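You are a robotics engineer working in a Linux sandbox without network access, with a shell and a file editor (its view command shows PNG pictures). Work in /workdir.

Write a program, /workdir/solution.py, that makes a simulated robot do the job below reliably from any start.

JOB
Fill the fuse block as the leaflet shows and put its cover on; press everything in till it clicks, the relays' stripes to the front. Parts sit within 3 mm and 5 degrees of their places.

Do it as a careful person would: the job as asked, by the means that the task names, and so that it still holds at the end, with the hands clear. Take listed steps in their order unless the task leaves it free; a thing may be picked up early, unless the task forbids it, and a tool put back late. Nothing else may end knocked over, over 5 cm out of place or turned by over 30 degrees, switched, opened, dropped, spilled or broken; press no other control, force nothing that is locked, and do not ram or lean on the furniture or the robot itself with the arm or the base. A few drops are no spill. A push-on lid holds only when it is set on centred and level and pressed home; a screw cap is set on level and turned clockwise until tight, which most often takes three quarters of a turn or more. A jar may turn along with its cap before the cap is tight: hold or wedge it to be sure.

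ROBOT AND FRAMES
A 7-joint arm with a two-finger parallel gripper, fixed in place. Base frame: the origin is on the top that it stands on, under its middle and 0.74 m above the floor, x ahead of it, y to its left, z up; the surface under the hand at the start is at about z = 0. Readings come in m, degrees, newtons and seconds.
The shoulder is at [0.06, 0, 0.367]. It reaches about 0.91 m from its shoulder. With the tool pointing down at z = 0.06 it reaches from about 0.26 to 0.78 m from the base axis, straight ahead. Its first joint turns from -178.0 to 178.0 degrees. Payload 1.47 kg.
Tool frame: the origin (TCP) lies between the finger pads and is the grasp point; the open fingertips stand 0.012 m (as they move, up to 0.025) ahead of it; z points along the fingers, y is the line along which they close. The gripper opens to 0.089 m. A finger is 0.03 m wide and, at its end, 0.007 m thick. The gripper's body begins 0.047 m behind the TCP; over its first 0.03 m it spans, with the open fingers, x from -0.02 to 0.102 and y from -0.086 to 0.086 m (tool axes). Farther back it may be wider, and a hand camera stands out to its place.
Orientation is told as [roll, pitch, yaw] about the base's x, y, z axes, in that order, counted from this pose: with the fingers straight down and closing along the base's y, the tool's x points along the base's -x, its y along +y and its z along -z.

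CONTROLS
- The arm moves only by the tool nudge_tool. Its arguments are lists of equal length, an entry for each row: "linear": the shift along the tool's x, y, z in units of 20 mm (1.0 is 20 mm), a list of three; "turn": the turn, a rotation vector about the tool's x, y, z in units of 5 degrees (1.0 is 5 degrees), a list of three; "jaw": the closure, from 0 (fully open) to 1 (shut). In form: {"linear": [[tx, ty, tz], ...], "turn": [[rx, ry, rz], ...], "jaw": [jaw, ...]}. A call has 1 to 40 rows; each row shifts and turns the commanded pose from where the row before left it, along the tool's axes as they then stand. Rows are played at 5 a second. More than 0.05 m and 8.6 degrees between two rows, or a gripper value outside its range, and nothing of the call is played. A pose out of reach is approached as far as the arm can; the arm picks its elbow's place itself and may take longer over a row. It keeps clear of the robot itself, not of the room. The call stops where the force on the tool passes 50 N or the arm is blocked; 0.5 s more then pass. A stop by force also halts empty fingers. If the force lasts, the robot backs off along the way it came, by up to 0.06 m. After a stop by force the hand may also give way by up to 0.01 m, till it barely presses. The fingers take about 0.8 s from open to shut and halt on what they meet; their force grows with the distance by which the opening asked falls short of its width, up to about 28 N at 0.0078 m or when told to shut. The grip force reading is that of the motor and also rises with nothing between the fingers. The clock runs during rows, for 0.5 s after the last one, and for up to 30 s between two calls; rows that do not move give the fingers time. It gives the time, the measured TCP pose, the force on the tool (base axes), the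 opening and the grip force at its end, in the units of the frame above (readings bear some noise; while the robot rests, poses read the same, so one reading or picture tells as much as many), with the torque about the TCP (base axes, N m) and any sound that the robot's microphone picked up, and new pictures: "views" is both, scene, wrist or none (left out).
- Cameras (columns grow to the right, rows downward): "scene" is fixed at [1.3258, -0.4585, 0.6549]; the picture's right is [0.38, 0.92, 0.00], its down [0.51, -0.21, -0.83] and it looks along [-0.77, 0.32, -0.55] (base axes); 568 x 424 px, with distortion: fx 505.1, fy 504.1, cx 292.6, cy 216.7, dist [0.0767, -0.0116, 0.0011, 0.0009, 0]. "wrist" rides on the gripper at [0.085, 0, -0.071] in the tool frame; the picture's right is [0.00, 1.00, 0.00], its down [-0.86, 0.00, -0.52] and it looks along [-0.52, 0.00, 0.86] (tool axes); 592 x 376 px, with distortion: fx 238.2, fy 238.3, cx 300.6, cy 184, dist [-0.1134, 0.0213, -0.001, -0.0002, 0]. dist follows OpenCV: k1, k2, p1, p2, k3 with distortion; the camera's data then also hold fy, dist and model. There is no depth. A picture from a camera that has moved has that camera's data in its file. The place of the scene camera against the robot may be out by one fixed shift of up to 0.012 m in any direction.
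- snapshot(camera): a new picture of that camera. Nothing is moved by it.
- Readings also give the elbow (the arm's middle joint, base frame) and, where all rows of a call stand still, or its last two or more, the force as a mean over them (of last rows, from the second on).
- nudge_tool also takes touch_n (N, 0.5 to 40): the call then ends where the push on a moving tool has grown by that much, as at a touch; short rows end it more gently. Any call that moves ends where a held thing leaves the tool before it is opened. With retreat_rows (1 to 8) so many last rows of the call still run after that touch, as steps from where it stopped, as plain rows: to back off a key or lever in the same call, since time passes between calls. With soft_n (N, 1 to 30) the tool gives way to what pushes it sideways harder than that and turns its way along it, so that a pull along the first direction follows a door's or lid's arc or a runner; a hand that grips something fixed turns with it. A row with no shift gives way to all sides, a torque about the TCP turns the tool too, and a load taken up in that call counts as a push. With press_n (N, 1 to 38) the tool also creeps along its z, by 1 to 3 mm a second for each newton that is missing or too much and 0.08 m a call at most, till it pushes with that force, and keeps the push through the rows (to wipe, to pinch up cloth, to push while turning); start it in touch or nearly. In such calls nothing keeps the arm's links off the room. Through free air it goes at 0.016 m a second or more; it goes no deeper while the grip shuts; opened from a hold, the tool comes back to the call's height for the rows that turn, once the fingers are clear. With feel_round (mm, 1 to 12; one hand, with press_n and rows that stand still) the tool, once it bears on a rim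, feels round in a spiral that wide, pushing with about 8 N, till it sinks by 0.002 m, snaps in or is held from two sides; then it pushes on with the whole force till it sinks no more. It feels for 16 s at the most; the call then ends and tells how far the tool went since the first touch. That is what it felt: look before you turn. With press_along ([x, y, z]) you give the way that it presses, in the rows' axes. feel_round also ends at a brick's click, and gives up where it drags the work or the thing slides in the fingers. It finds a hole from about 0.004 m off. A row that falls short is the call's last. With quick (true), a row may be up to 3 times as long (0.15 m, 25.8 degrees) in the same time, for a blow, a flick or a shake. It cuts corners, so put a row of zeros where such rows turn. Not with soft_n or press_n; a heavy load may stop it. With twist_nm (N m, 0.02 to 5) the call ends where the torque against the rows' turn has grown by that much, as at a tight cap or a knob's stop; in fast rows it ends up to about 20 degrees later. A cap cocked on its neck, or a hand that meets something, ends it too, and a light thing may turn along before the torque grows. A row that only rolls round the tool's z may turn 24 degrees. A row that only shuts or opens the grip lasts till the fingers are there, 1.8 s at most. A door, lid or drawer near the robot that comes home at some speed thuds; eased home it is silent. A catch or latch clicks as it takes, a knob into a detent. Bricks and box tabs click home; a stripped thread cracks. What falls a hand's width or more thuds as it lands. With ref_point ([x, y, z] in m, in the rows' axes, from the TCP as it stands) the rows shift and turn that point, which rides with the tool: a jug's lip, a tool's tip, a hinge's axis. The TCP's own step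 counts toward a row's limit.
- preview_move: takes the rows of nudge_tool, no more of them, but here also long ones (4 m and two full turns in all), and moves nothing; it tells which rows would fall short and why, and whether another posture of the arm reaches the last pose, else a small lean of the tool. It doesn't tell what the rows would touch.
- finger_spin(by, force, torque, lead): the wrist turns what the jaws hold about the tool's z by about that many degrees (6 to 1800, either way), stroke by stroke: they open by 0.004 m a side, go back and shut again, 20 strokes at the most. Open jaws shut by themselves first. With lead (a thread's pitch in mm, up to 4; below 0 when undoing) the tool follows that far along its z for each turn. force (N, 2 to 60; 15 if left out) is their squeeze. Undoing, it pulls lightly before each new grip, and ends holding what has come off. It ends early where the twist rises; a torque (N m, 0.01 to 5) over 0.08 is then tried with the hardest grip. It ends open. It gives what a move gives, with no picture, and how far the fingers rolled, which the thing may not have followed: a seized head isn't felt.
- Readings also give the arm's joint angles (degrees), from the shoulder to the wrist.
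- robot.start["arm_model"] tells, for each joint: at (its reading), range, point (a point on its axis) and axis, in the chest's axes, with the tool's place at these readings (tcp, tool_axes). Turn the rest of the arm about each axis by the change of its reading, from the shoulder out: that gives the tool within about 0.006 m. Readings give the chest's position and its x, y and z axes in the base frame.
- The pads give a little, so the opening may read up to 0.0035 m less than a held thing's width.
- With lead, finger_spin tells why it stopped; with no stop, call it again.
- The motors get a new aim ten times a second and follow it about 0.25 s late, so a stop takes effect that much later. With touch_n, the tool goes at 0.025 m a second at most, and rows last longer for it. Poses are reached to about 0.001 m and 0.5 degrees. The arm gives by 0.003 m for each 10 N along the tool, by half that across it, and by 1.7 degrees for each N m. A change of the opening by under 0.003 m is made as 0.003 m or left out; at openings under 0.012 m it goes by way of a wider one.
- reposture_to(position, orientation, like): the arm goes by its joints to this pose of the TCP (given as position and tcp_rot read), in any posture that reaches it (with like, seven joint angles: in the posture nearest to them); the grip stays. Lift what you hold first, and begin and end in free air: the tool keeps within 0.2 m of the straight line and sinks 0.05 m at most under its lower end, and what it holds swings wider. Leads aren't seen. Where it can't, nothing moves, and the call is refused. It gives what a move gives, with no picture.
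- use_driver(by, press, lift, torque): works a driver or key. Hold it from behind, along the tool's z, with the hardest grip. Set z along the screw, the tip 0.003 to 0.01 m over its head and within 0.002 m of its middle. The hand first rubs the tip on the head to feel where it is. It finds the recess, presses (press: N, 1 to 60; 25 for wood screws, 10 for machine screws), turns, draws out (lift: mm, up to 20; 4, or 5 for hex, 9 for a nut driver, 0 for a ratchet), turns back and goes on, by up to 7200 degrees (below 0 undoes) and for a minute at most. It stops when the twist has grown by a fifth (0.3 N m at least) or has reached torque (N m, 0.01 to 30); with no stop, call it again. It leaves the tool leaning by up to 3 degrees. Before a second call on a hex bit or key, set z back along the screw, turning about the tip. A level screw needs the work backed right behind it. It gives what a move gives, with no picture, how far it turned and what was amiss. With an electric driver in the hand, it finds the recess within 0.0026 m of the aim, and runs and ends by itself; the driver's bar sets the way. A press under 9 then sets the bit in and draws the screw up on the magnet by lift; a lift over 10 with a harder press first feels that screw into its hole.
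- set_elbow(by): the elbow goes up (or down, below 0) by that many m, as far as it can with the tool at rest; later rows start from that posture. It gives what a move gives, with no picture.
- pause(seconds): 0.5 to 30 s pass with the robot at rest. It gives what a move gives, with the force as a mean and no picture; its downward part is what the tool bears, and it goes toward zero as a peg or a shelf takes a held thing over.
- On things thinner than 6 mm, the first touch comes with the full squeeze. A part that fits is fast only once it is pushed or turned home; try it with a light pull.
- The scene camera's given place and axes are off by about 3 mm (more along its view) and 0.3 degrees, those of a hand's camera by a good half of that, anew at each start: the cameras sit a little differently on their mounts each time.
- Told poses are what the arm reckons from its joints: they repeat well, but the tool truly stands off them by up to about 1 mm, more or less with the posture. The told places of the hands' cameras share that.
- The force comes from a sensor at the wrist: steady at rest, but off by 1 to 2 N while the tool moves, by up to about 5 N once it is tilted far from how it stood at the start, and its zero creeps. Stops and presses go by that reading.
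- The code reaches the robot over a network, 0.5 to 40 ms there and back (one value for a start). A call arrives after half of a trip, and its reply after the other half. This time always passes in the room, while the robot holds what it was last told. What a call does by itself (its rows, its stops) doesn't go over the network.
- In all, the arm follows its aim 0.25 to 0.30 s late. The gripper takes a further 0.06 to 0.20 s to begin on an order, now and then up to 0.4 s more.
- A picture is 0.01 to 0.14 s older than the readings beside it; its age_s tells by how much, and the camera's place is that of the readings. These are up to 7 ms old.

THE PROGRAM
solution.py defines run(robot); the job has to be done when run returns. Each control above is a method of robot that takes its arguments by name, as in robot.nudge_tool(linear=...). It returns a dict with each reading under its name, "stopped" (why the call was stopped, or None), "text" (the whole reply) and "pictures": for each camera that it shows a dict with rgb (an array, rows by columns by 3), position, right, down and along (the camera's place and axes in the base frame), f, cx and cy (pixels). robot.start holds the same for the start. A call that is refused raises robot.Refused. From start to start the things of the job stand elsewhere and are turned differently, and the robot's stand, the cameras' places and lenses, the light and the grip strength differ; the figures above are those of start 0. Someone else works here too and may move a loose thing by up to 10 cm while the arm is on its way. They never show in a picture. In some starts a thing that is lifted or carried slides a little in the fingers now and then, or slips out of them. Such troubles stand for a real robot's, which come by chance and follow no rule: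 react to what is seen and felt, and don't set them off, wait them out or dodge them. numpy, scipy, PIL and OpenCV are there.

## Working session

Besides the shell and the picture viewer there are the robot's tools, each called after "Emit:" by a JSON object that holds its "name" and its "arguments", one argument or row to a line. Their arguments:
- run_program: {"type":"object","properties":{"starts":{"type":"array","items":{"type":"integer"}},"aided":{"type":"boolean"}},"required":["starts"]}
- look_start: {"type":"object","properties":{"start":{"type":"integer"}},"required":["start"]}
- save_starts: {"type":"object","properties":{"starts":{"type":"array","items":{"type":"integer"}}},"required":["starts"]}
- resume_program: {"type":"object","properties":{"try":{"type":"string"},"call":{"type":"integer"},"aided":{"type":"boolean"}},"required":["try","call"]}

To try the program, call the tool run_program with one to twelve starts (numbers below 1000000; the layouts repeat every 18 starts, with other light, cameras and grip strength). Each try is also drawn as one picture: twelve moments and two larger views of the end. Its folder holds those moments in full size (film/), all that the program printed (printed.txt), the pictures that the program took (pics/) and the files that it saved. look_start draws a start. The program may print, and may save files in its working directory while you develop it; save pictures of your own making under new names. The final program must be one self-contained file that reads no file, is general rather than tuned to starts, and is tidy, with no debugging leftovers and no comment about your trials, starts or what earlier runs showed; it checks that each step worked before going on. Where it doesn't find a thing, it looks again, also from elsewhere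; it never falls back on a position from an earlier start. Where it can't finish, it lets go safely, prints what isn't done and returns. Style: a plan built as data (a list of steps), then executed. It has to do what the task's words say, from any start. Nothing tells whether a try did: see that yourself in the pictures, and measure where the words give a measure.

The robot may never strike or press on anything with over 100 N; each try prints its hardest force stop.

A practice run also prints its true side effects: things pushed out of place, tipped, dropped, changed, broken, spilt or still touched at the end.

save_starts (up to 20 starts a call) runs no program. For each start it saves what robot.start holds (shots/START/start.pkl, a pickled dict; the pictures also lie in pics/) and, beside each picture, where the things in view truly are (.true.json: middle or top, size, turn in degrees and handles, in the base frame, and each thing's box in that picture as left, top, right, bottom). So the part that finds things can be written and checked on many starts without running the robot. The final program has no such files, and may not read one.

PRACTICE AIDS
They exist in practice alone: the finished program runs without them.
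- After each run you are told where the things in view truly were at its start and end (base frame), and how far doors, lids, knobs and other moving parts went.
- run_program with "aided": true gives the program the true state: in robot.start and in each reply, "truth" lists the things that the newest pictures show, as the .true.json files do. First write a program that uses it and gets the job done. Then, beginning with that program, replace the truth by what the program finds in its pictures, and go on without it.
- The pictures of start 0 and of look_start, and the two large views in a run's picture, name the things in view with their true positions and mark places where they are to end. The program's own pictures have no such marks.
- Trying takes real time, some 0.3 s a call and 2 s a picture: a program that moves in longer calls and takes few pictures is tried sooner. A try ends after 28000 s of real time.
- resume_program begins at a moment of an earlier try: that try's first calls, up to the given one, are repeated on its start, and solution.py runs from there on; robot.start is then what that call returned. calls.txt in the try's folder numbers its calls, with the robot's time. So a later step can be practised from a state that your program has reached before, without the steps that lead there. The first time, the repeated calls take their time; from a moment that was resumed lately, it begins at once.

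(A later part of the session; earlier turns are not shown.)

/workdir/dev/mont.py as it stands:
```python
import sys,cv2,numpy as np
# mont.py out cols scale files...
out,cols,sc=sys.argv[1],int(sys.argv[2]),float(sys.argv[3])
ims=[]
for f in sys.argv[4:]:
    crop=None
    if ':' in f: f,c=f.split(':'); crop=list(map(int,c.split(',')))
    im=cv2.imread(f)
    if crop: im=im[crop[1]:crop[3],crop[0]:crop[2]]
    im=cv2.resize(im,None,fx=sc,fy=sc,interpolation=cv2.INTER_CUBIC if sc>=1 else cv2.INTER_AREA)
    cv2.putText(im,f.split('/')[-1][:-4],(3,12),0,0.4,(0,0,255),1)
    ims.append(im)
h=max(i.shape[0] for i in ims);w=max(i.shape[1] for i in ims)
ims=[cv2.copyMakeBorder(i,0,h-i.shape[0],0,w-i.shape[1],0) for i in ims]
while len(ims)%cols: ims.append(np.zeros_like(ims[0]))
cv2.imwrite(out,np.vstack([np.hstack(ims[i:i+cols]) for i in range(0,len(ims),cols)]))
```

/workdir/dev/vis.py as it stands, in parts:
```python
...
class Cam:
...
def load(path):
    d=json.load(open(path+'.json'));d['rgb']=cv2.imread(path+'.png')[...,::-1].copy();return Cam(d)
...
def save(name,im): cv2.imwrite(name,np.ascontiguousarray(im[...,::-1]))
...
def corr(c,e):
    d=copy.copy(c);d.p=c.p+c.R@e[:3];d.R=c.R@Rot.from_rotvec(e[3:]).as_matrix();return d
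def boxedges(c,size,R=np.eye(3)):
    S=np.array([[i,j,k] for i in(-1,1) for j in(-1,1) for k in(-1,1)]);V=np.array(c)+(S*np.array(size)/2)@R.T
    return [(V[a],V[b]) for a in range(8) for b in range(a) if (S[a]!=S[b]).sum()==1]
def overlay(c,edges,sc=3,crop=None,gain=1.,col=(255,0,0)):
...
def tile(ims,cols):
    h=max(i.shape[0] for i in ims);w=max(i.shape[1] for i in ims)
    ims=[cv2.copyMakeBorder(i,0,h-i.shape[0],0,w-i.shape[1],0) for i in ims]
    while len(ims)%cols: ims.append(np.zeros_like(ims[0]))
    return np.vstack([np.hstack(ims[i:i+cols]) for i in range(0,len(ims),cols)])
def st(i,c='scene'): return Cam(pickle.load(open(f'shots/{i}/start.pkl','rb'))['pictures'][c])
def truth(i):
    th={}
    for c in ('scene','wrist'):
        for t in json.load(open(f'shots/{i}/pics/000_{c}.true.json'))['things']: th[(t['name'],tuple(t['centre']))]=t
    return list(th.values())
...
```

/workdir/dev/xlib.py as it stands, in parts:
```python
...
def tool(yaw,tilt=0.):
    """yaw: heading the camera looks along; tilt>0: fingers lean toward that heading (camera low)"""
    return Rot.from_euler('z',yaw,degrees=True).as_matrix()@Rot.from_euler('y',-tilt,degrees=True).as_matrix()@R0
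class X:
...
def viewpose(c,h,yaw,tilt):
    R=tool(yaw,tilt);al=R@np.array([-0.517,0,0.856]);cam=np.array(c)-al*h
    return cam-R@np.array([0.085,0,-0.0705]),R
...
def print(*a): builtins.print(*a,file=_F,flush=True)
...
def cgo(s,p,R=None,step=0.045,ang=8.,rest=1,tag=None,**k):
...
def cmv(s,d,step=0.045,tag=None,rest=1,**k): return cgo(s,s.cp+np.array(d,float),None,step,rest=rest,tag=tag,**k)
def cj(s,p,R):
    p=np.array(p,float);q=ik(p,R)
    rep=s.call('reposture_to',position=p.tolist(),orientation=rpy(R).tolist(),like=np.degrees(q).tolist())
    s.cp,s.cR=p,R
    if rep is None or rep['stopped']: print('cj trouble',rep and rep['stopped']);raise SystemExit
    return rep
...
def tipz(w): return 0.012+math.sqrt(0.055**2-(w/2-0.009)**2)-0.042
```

```bash
cd /workdir; D=$(ls -d runs/* | tail -1); cut -c1-200 $D/out.txt; cat > dev/m6.py <<'EOF'
import sys;sys.path.insert(0,'dev')
from vis import *
R0=np.diag([-1.,1,-1])
A=[];b=[];ang=[]
for run in ('003','004','005','006'):
  for n,a,r in pickle.load(open(f'runs/{run}_start7/log.pkl','rb')):
    if 'position' in r and 'wrist' in r['pictures']:
        R=Rot.from_euler('xyz',r['tcp_rot'],degrees=True).as_matrix()@R0;c=Cam(r['pictures']['wrist'])
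        A.append(np.hstack([R,np.eye(3)]));b.append(c.p-r['position']);ang.append(Rot.from_matrix(R.T@c.R).as_euler('xyz',degrees=True))
s=np.linalg.lstsq(np.vstack(A),np.concatenate(b),rcond=None)[0];print(s*1e3,(np.vstack(A)@s-np.concatenate(b)).std()*1e3,len(A),np.mean(ang,0),np.std(ang,0))
EOF
python3 dev/m6.py
```

```text
(0, 0) start [0.5, -0.1] touch [0.5, -0.2, 10.7] then [0.5, -0.3, 10.2] [0.2, 0.2, 4.3] [-0.2, -35.1, 90.0]
(0, 1) start [-0.0, 1.7] touch [-0.4, 1.3, 13.1] then [-0.2, 1.1, 13.0] [-0.7, 0.5, 6.8] [0.0, -35.2, 89.9]
(0, -1) start [-0.2, -1.0] touch [0.4, 0.0, 11.2] then [0.7, 0.0, 10.0] [0.4, 0.2, 4.3] [-0.2, -35.1, 90.0]
(0, 2) start [-0.9, 1.7] touch [-0.3, 1.2, 13.1] then [-0.2, 1.2, 13.0] [-0.6, 0.3, 6.8] [0.0, -35.2, 89.9]
(0, -2) start [-0.3, -1.2] touch [0.2, -0.9, 10.5] then [0.5, -1.2, 9.8] [0.4, 0.2, 4.2] [-0.2, -35.1, 90.0]
(1, 0) start [0.2, 0.3] touch [0.9, 0.0, 11.0] then [1.0, -0.2, 10.1] [-0.3, 0.4, 3.9] [-0.1, -35.2, 89.9]
(-1, 0) start [-1.7, 0.3] touch [-0.7, -0.1, 11.4] then [-0.6, -0.3, 10.3] [1.7, -0.2, 3.7] [-0.3, -35.1, 89.9]
(2, 0) start [1.0, 0.5] touch [1.0, 0.2, 10.7] then [1.2, 0.2, 10.0] [-2.2, -0.6, 5.3] [0.1, -35.1, 89.8]
(-2, 0) start [-1.6, 0.9] touch [-0.8, 0.7, 11.8] then [-0.7, 0.9, 10.6] [2.4, -0.3, 2.6] [-0.3, -35.0, 90.0]
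(0, 3) start [-0.6, 3.0] touch [-0.7, 2.9, 13.0] then [-0.4, 2.8, 12.8] [-0.5, 0.2, 7.0] [0.0, -35.2, 89.9]
(0, -3) start [-0.3, -2.9] touch [0.3, -2.3, 13.0] then [0.5, -2.4, 12.9] [-0.7, 0.2, 6.7] [0.0, -35.2, 89.9]
(3, 0) start [2.5, 0.0] touch [2.5, -0.2, 13.0] then [3.1, -0.5, 12.8] [-0.9, 0.4, 6.7] [0.0, -35.2, 89.9]
(-3, 0) start [-3.6, 0.3] touch [-2.9, 0.2, 13.1] then [-2.6, 0.1, 13.0] [-0.8, 0.4, 6.9] [0.0, -35.2, 89.9]
(0, 0) start [-0.4, 0.4] touch [0.6, 0.2, 10.3] then [0.3, 0.2, 9.9] [0.1, -0.8, 4.1] [-0.1, -35.0, 89.9]
(0, 0) start [0.6, -0.2] touch [0.1, 0.5, 0.0] then [0.3, 0.2, -0.4] [-0.1, 1.0, 9.9] [0.4, -35.4, 90.0]
(0, 1) start [-0.2, 1.0] touch [0.2, 1.9, 12.7] then [0.3, 1.7, 12.4] [-0.2, 0.6, 10.2] [0.2, -35.5, 90.0]
(0, -1) start [-0.1, -1.2] touch [0.3, -0.5, 0.0] then [0.3, -0.6, -0.2] [-0.3, 0.9, 6.5] [0.2, -35.4, 90.0]
(0, 2) start [0.1, 2.3] touch [-0.0, 2.4, 12.7] then [0.1, 2.3, 12.4] [-0.2, 0.8, 10.2] [0.3, -35.5, 90.0]
(0, -2) start [-0.5, -2.1] touch [-0.0, -0.9, 0.0] then [0.2, -1.1, -0.2] [-0.2, 1.2, 6.6] [0.2, -35.3, 90.0]
(1, 0) start [0.5, 0.5] touch [1.2, 1.0, 12.6] then [1.2, 0.6, 12.4] [0.9, 0.6, 9.9] [0.1, -35.4, 90.0]
(-1, 0) start [-1.4, -0.2] touch [-1.2, -0.2, 12.6] then [-1.1, -0.3, 12.5] [-0.3, -0.4, 9.8] [0.2, -35.3, 90.0]
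(2, 0) start [1.8, 1.5] touch [2.1, 0.8, 12.6] then [2.3, 0.4, 12.3] [-0.3, 1.3, 10.5] [0.3, -35.5, 90.0]
(-2, 0) start [-2.9, 0.7] touch [-2.0, 0.4, 12.7] then [-2.0, 0.2, 12.5] [1.1, 0.8, 10.1] [0.1, -35.4, 90.0]
(0, 0) start [-0.4, 0.3] touch [-0.1, -0.1, 7.7] then [-0.0, 0.0, 4.3] [1.2, 0.3, 0.3] [-0.1, -35.0, 90.1]
[ 85.0911  -0.0491 -70.6164  -0.7544  -0.2102  -0.1927] 0.16426380016862713 55 [-31.1423   0.0015  89.9931] [0.033  0.0411 0.0306]
```

```bash
cd /workdir
cat > dev/m7.py <<'EOF'
import sys;sys.path.insert(0,'dev')
from vis import *
e=pickle.load(open('dev/e7.pkl','rb'))
C=[corr(load('runs/004_start7/pics/052_wrist'),e),corr(load('runs/004_start7/pics/047_wrist'),e),corr(load('runs/006_start7/pics/008_wrist'),e)]
R=Rot.from_euler('z',103,degrees=True).as_matrix();B=np.array([.7876,-.2325,0])
E=boxedges(B+[0,0,.02],[.176,.124,.04],R)+boxedges(B+[0,0,.05],[.012,.04,.02],R)
save('v/a.png',tile([overlay(C[0],E,2,(100,0,500,330),1.2),overlay(C[1],E,2,(100,0,500,330),1.2),overlay(C[2],E,4,(240,0,440,120),1.2),overlay(st(7),E,4,(280,280,470,424),1.2)],2))
EOF
python3 dev/m7.py
```

```text
(no output)
```

View /workdir/v/a.png

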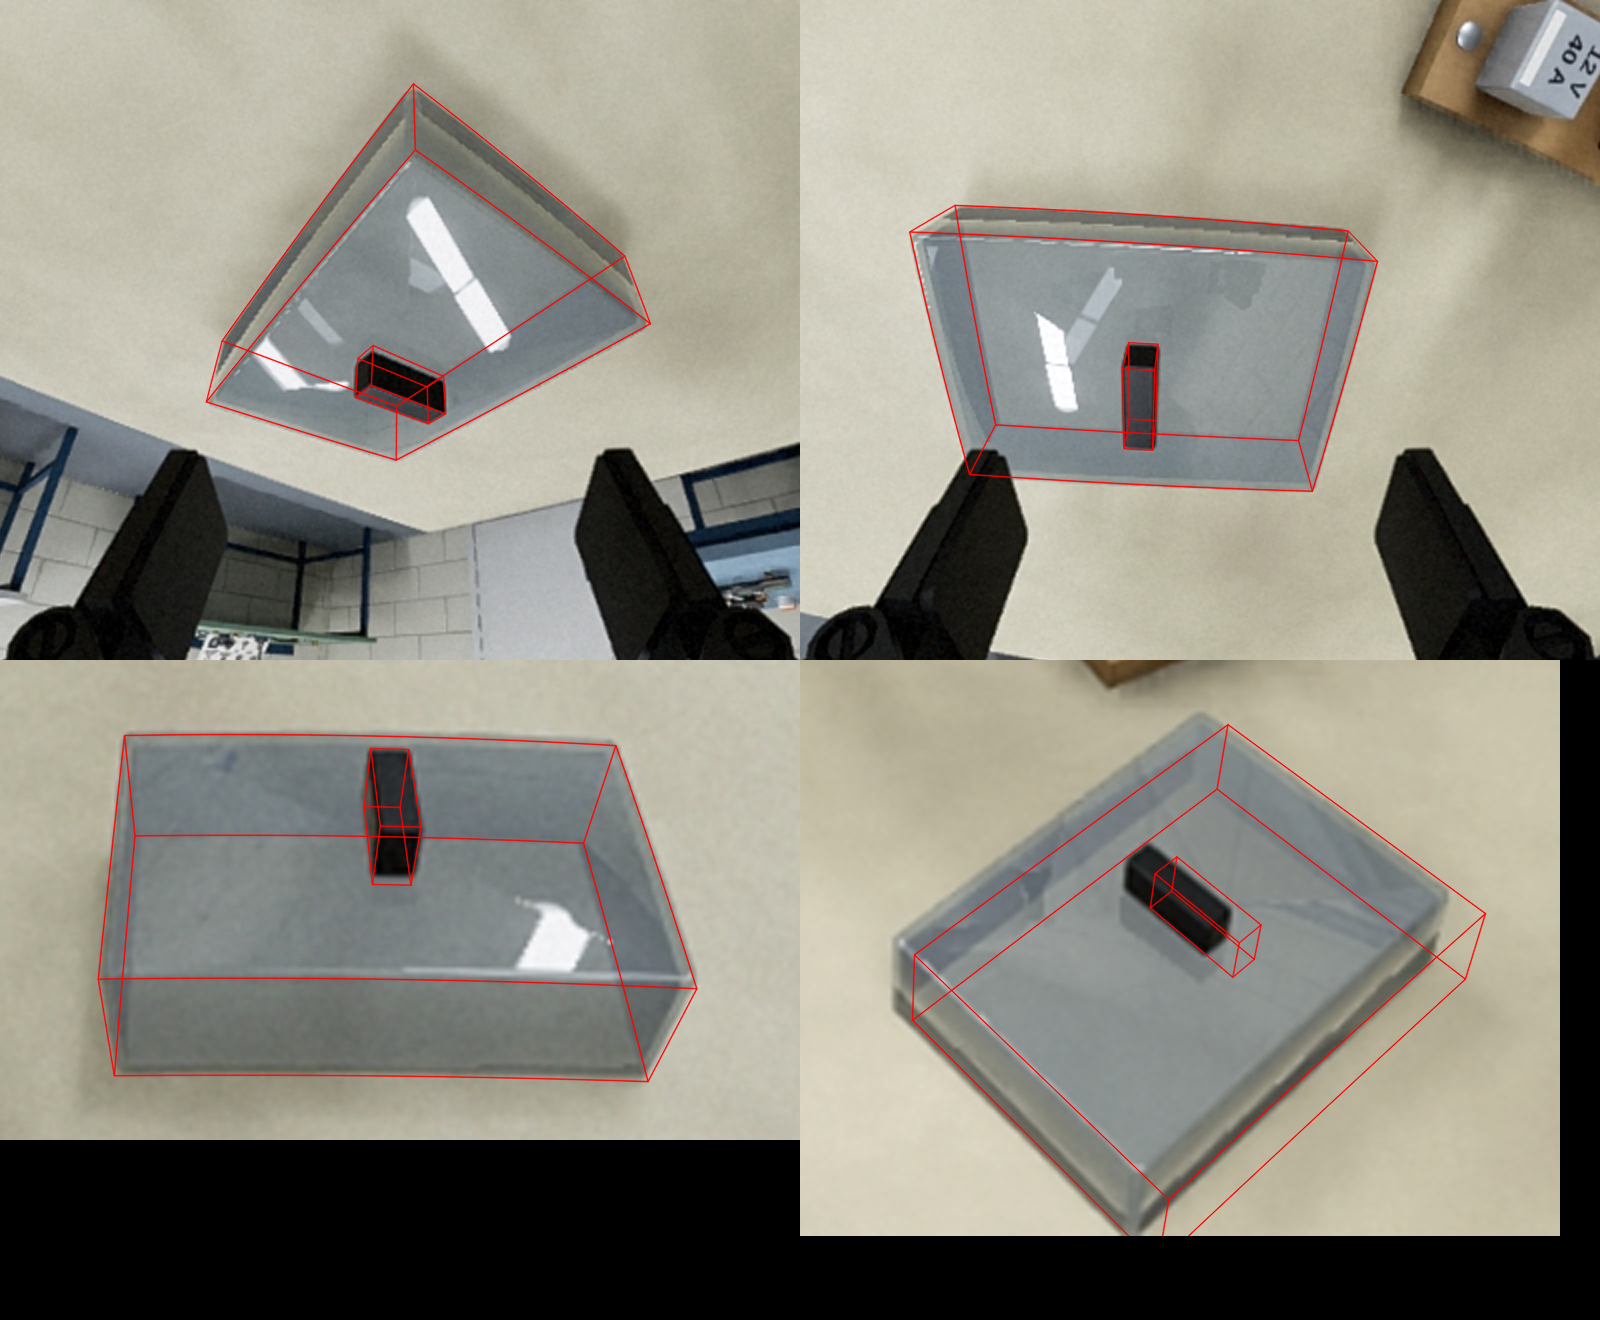

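```bash
cd /workdir; python3 -c "
import sys;sys.path.insert(0,'dev')
from vis import *
print([(t['name'],t['centre'],t['yaw']) for t in truth(13) if 'blade' not in t['name']])"
cat > dev/e7.py <<'EOF'
def run(robot):
    x=X(robot)
    try:
        x.jaw=1
        x.cj([0.55,-0.15,0.25],tool(-20,0))
        x.cj(*viewpose([0.66,-0.21,0.014],0.2,-20,-15));x.cmv([0,0,0],views='wrist')
        x.cj(*viewpose([0.79,0.04,0.014],0.22,-10,20));x.cmv([0,0,0],views='wrist')
        R=tool(-20,35);c=np.array([0.835,-0.10,0.041]);p=c-R@[0.015,0,tipz(0)]
        x.cj(p+[-0.03,0,0.06],R);x.cgo(p+[0,0,0.01],views='wrist');x.cmv([0,0,-0.02],0.002,'touch',touch_n=2)
        x.cmv([0,0,-0.003],tag='press')
        for i in range(4): x.cmv([-0.015,-0.04,0],0.01,'drag')
        x.cmv([0,0,0.08],views='both')
    finally: x.save()
EOF
cat dev/xlib.py dev/e7.py > solution.py
```

```text
[('plug-in relay', [0.664, -0.213, 0.014], -31.0), ('plug-in relay', [0.792, 0.037, 0.014], 96.0), ('plug-in relay', [0.725, -0.07, 0.025], 0.0), ('fuse cover', [0.904, -0.079, 0.03], -178.0), ('leaflet', [0.658, 0.2, 0.133], -1.0)]
```

Emit:
{"name": "run_program", "arguments": {
  "starts": [13]
}}

```text
start 13: the program ran to its end; ended at 24 s after 14 calls; force stops 0; side effects: none; picture: runs/010_start13/film.png
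truly, at the start (base frame, m): blade fuse middle [0.499, -0.221, 0.004], turned -140.0 degrees; blade fuse middle [0.458, -0.312, 0.004], turned 102.0 degrees; blade fuse middle [0.533, 0.032, 0.004], turned 148.0 degrees; blade fuse middle [0.382, -0.293, 0.004], turned -179.0 degrees; blade fuse middle [0.222, -0.07, 0.004], turned -10.0 degrees; blade fuse middle [0.576, -0.263, 0.004], turned -141.0 degrees; blade fuse middle [0.657, 0.046, 0.004], turned -170.0 degrees; blade fuse middle [0.355, 0.138, 0.004], turned 145.0 degrees; plug-in relay middle [0.664, -0.213, 0.014], turned -31.0 degrees; plug-in relay middle [0.792, 0.037, 0.014], turned 96.0 degrees; plug-in relay middle [0.725, -0.07, 0.025], turned 0.0 degrees; fuse cover middle [0.904, -0.079, 0.03], turned -178.0 degrees; leaflet middle [0.658, 0.2, 0.133], turned -1.0 degrees
truly, at the end (base frame, m): blade fuse middle [0.499, -0.221, 0.004], turned -140.0 degrees; blade fuse middle [0.458, -0.312, 0.004], turned 102.0 degrees; blade fuse middle [0.533, 0.032, 0.004], turned 148.0 degrees; blade fuse middle [0.382, -0.293, 0.004], turned -179.0 degrees; blade fuse middle [0.222, -0.07, 0.004], turned -10.0 degrees; blade fuse middle [0.576, -0.263, 0.004], turned -141.0 degrees; blade fuse middle [0.657, 0.046, 0.004], turned -170.0 degrees; blade fuse middle [0.355, 0.138, 0.004], turned 145.0 degrees; plug-in relay middle [0.664, -0.213, 0.014], turned -31.0 degrees; plug-in relay middle [0.792, 0.037, 0.014], turned 96.0 degrees; plug-in relay middle [0.725, -0.07, 0.025], turned 0.0 degrees; fuse cover middle [0.846, -0.21, 0.03], turned -164.0 degrees
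```

```bash
cd /workdir; D=$(ls -d runs/* | tail -1); cut -c1-200 $D/out.txt; python3 dev/mont.py v/a.png 2 1.2 $(ls $D/pics/*wrist.png | tail -4)
```

```text
touch e=[0.3, 0.5, 11.2] [833.8, -98.9, 70.7] [0.0, -35.0, -20.0] F [0.1, 0.2, 0.4] w 0.0 stopped in row 7: the force on the tool  
press e=[0.4, -0.1, 2.9] [834.2, -99.0, 70.6] [0.0, -35.1, -20.0] F [-1.8, 0.2, 3.8] w 0.0  
drag e=[0.7, 1.3, 3.0] [819.5, -137.6, 70.7] [0.2, -35.1, -20.1] F [-0.4, 0.6, 3.4] w 0.0  
drag e=[2.0, 1.6, 2.8] [805.8, -177.3, 70.5] [0.2, -35.3, -20.0] F [0.8, 0.8, 4.1] w 0.0  
drag e=[1.9, 2.4, 3.0] [790.7, -216.5, 70.7] [0.2, -35.3, -20.0] F [0.3, 1.3, 4.5] w 0.0  
drag e=[1.4, 1.1, 3.1] [775.2, -257.8, 70.8] [0.0, -35.2, -20.0] F [-1.1, 0.7, 4.8] w 0.0  
```

View /workdir/v/a.png

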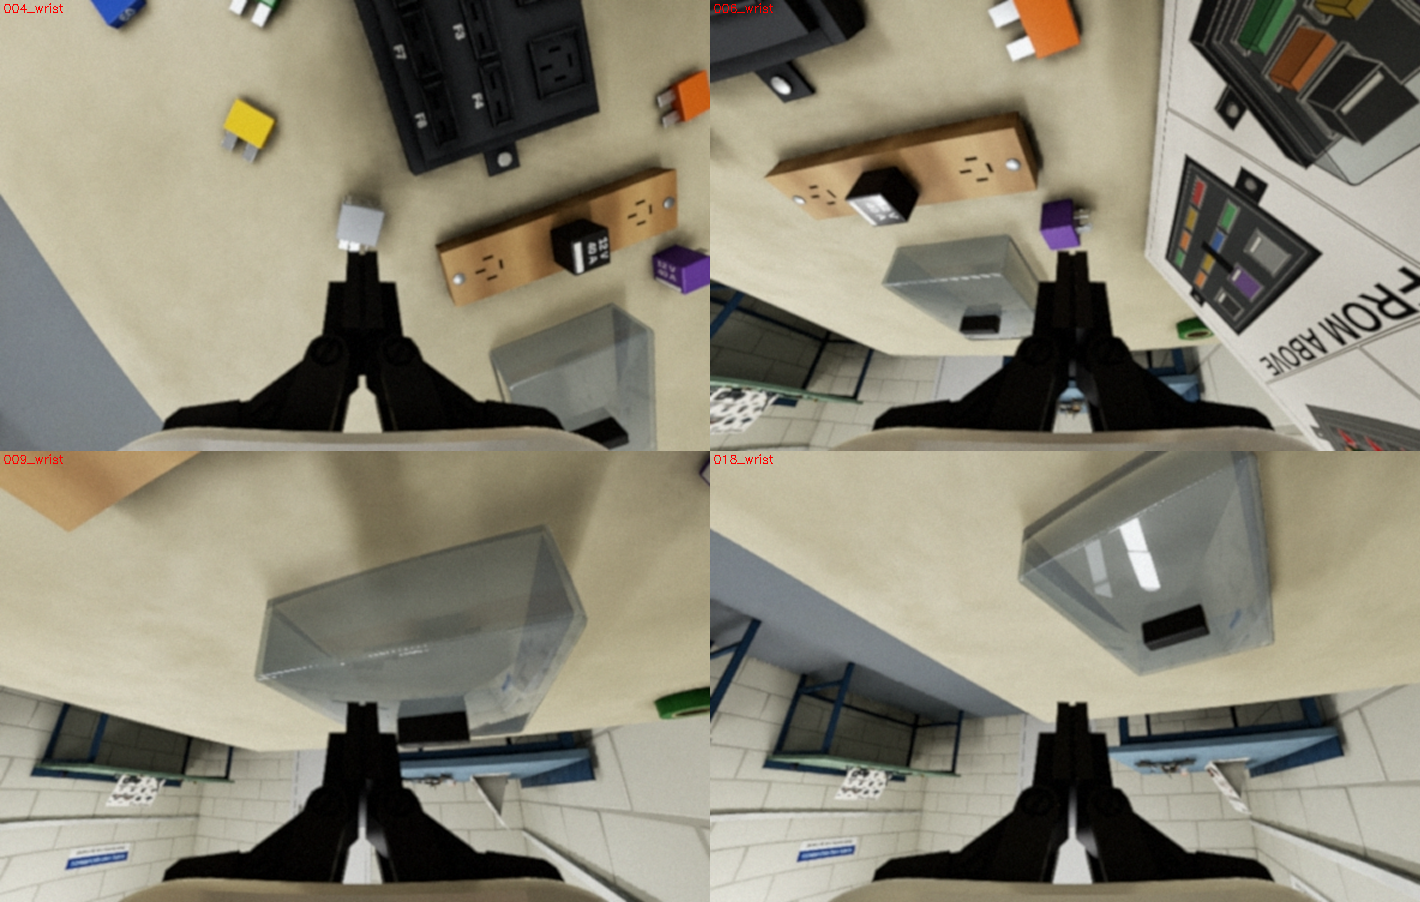

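```bash
cd /workdir; ls; ls dev runs; cat dev/xlib.py
```

```text
dev
pics
runs
shots
solution.py
start0
v
dev:
e1.py
e2.py
e3.py
e4.py
e5.py
e6.py
e7.pkl
e7.py
k1.py
m1.py
m2.py
m3.py
m4.py
m5.py
m6.py
m7.py
mont.py
vis.py
xlib.py

runs:
002_start10
003_start7
004_start7
005_start7
006_start7
007_start7
008_start7
009_start7
010_start13
import numpy as np, pickle, math, time
from scipy.spatial.transform import Rotation as Rot
R0=np.diag([-1.,1,-1])
def Rof(rpy): return Rot.from_euler('xyz',rpy,degrees=True).as_matrix()@R0
def rpy(R): return Rot.from_matrix(R@R0).as_euler('xyz',degrees=True)
def tool(yaw,tilt=0.):
    """yaw: heading the camera looks along; tilt>0: fingers lean toward that heading (camera low)"""
    return Rot.from_euler('z',yaw,degrees=True).as_matrix()@Rot.from_euler('y',-tilt,degrees=True).as_matrix()@R0
class X:
    def __init__(s,robot):
        s.r=robot; s.log=[]; s.take('start',{},robot.start); s.jaw=0.
    def take(s,name,args,rep):
        s.log.append((name,args,dict(rep)))
        if 'position' in rep:
            s.last=rep; s.p=np.array(rep['position']); s.R=Rof(rep['tcp_rot'])
        return rep
    def call(s,name,**k):
        try: return s.take(name,k,getattr(s.r,name)(**k))
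        except s.r.Refused as e:
            print('REFUSED',name,e); return None
    def rows(s,p,R,step=0.045,ang=8.,p0=None,R0_=None):
        p0=s.p if p0 is None else p0; Ra=s.R if R0_ is None else R0_
        rv=Rot.from_matrix(Ra.T@R).as_rotvec()
        n=max(1,int(np.ceil(max(np.linalg.norm(p-p0)/step,np.degrees(np.linalg.norm(rv))/ang))))
        L=[];T=[]
        for i in range(n):
            Ri=Ra@Rot.from_rotvec(rv*i/n).as_matrix()
            L.append((Ri.T@(p-p0)/n/0.02).tolist()); T.append((np.degrees(rv)/n/5).tolist())
        return L,T
    def go(s,p,R=None,step=0.045,ang=8.,rest=1,**k):
        p=np.array(p,float); R=s.R if R is None else R
        L,T=s.rows(p,R,step,ang)
        L+=[[0,0,0]]*rest;T+=[[0,0,0]]*rest
        rep=s.call('nudge_tool',linear=L,turn=T,jaw=[s.jaw]*len(L),**k)
        if rep: print('go',np.round(p,4),'err mm',np.round((s.p-p)*1e3,1),'deg',np.round(np.degrees(Rot.from_matrix(R.T@s.R).as_rotvec()),2),rep['stopped'],rep['joint angles'],'F',rep['ft_force'],'t',rep['t'])
        return rep
    def grip(s,j,n=1,**k):
        s.jaw=j
        rep=s.call('nudge_tool',linear=[[0,0,0]]*n,turn=[[0,0,0]]*n,jaw=[j]*n,**k)
        print('grip',j,rep['gripper_width'],rep['grip_force'],rep['position'],rep['ft_force']); return rep
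    def save(s): pickle.dump(s.log,open('log.pkl','wb'))
SH=np.array([0.06,0,0.367])
LO=np.radians([-175,-116,-175,-3,-175,-95,-175.]);HI=np.radians([175,118,175,181,175,178,175.])
def rot(axis,a):
    a=np.asarray(a,float);c,s=np.cos(a),np.sin(a);R=np.zeros(a.shape+(3,3));i,j=(axis+1)%3,(axis+2)%3
    R[...,axis,axis]=1;R[...,i,i]=c;R[...,j,j]=c;R[...,i,j]=-s;R[...,j,i]=s;return R
LINK=np.array([[0,0,0],[0,0,0],[.0525,0,.293],[-.0775,0,.3425],[0,0,0],[-.076,0,.097],[0,0,.15]])
def chain(q):
    R=np.eye(3);p=np.broadcast_to(SH,q.shape[:-1]+(3,));Rs=[];ps=[]
    for i in range(7):
        R=R@rot(2-i%2,q[...,i]);Rs.append(R);ps.append(p);p=p+R@LINK[i]
    return Rs,ps,p,R*[-1,-1,1]
def ik_all(p,R):
    q7=np.radians(np.arange(-172,173,1.));R6=(R*[-1,-1,1])@rot(2,-q7)
    W=p-0.15*R[:,2]-R6@LINK[5];d=np.linalg.norm(W-SH,axis=1);a,b=LINK[2],LINK[3];La,Lb=np.linalg.norm(a),np.linalg.norm(b)
    with np.errstate(invalid='ignore'):
        q4=np.arctan2(a[0],a[2])-np.arctan2(b[0],b[2])+np.arccos((d*d-La*La-Lb*Lb)/(2*La*Lb))
        v4=-(rot(1,-q4)@a+b);v6=np.einsum('nji,nj->ni',R6,SH-W);out=[]
        for sg in (1,-1):
            q6=-np.arctan2(v6[:,0],v6[:,2])+sg*np.arccos(v4[:,2]/np.hypot(v6[:,0],v6[:,2]))
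            u=np.einsum('nij,nj->ni',rot(1,q6),v6);q5=np.arctan2(0*q6,v4[:,0])-np.arctan2(u[:,1],u[:,0])
            R3=R6@rot(1,-q6)@rot(2,-q5)@rot(1,-q4)
            for s2 in (1,-1):
                q2=s2*np.arccos(R3[:,2,2]);q1=np.arctan2(s2*R3[:,1,2],s2*R3[:,0,2]);q3=np.arctan2(s2*R3[:,2,1],-s2*R3[:,2,0])
                out.append(np.stack([q1,q2,q3,q4,q5,q6,q7],1))
    q=np.vstack(out);q=q[np.isfinite(q).all(1)];w=(q+np.pi)%(2*np.pi)-np.pi;w[:,3]=q[:,3]
    m=np.radians(4)
    return w[((w>LO+m)&(w<HI-m)).all(1)]
def ik(p,R):
    q=ik_all(p,R)
    if not len(q): return None
    c=q[:,2]**2+0.15*q[:,4]**2+(np.maximum(0,0.3-np.minimum(q-LO,HI-q))**2).sum(1)*20+0.3*(q[:,5]<0)
    return q[np.argmin(c)]
def jgo(s,p,R,views=None):
    p=np.array(p,float);q=ik(p,R)
    if q is None: print('no ik',p); return None
    rep=s.call('reposture_to',position=p.tolist(),orientation=rpy(R).tolist(),like=np.degrees(q).tolist())
    if rep: print('jgo',np.round(p,3),'err',np.round((s.p-p)*1e3,1),np.round(np.degrees(Rot.from_matrix(R.T@s.R).as_rotvec()),1),rep['stopped'],'dq',np.round(rep['joint angles']-np.degrees(q)),'q',np.round(np.degrees(q)),'t',rep['t'])
    if rep and views: rep=s.call('nudge_tool',linear=[[0,0,0]],turn=[[0,0,0]],jaw=[s.jaw],views=views)
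    return rep
X.jgo=jgo
def viewpose(c,h,yaw,tilt):
    R=tool(yaw,tilt);al=R@np.array([-0.517,0,0.856]);cam=np.array(c)-al*h
    return cam-R@np.array([0.085,0,-0.0705]),R
def mv(s,d,step=0.045,tag='',rest=0,**k):
    p=s.p+np.array(d,float);L,T=s.rows(p,s.R,step);L+=[[0,0,0]]*rest;T+=[[0,0,0]]*rest
    rep=s.call('nudge_tool',linear=L,turn=T,jaw=[s.jaw]*len(L),**k);show(rep,tag);return rep
def show(rep,tag):
    ex={k:v for k,v in rep.items() if k not in('stopped','text','t','position','tcp_rot','ft_force','torque','gripper_width','grip_force','joint angles','elbow','chest position','chest axes','pictures','truth','mean force') and 'joints allow' not in k}
    print(tag,np.round(np.array(rep['position'])*1e3,1).tolist(),rep['tcp_rot'],'F',rep['ft_force'],'T',rep['torque'],'w',rep['gripper_width'],'t',rep['t'],(rep['stopped'] or '')[:90],ex or '')
X.mv=mv
def J(w): return float(np.clip(1-w/0.089,0,1))

import builtins
_F=open('out.txt','w')
def print(*a): builtins.print(*a,file=_F,flush=True)
def show(rep,tag):
    print(tag,np.round(np.array(rep['position'])*1e3,1).tolist(),rep['tcp_rot'],'F',rep['ft_force'],'w',rep['gripper_width'],(rep['stopped'] or '')[:40],rep.get('heard',''))
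def cgo(s,p,R=None,step=0.045,ang=8.,rest=1,tag=None,**k):
    if not hasattr(s,'cp'): s.cp,s.cR=s.p,s.R
    p=np.array(p,float);R=s.cR if R is None else R
    L,T=s.rows(p,R,step,ang,s.cp,s.cR);L+=[[0,0,0]]*rest;T+=[[0,0,0]]*rest
    rep=s.call('nudge_tool',linear=L,turn=T,jaw=[s.jaw]*len(L),**k)
    if rep['stopped']: s.cp,s.cR=s.p,R
    else: s.cp,s.cR=p,R
    if tag is not None: show(rep,tag+' e=%s'%np.round((s.p-p)*1e3,1).tolist())
    return rep
def cmv(s,d,step=0.045,tag=None,rest=1,**k): return cgo(s,s.cp+np.array(d,float),None,step,rest=rest,tag=tag,**k)
def cj(s,p,R):
    p=np.array(p,float);q=ik(p,R)
    rep=s.call('reposture_to',position=p.tolist(),orientation=rpy(R).tolist(),like=np.degrees(q).tolist())
    s.cp,s.cR=p,R
    if rep is None or rep['stopped']: print('cj trouble',rep and rep['stopped']);raise SystemExit
    return rep
X.cgo=cgo;X.cmv=cmv;X.cj=cj
def tipz(w): return 0.012+math.sqrt(0.055**2-(w/2-0.009)**2)-0.042
```

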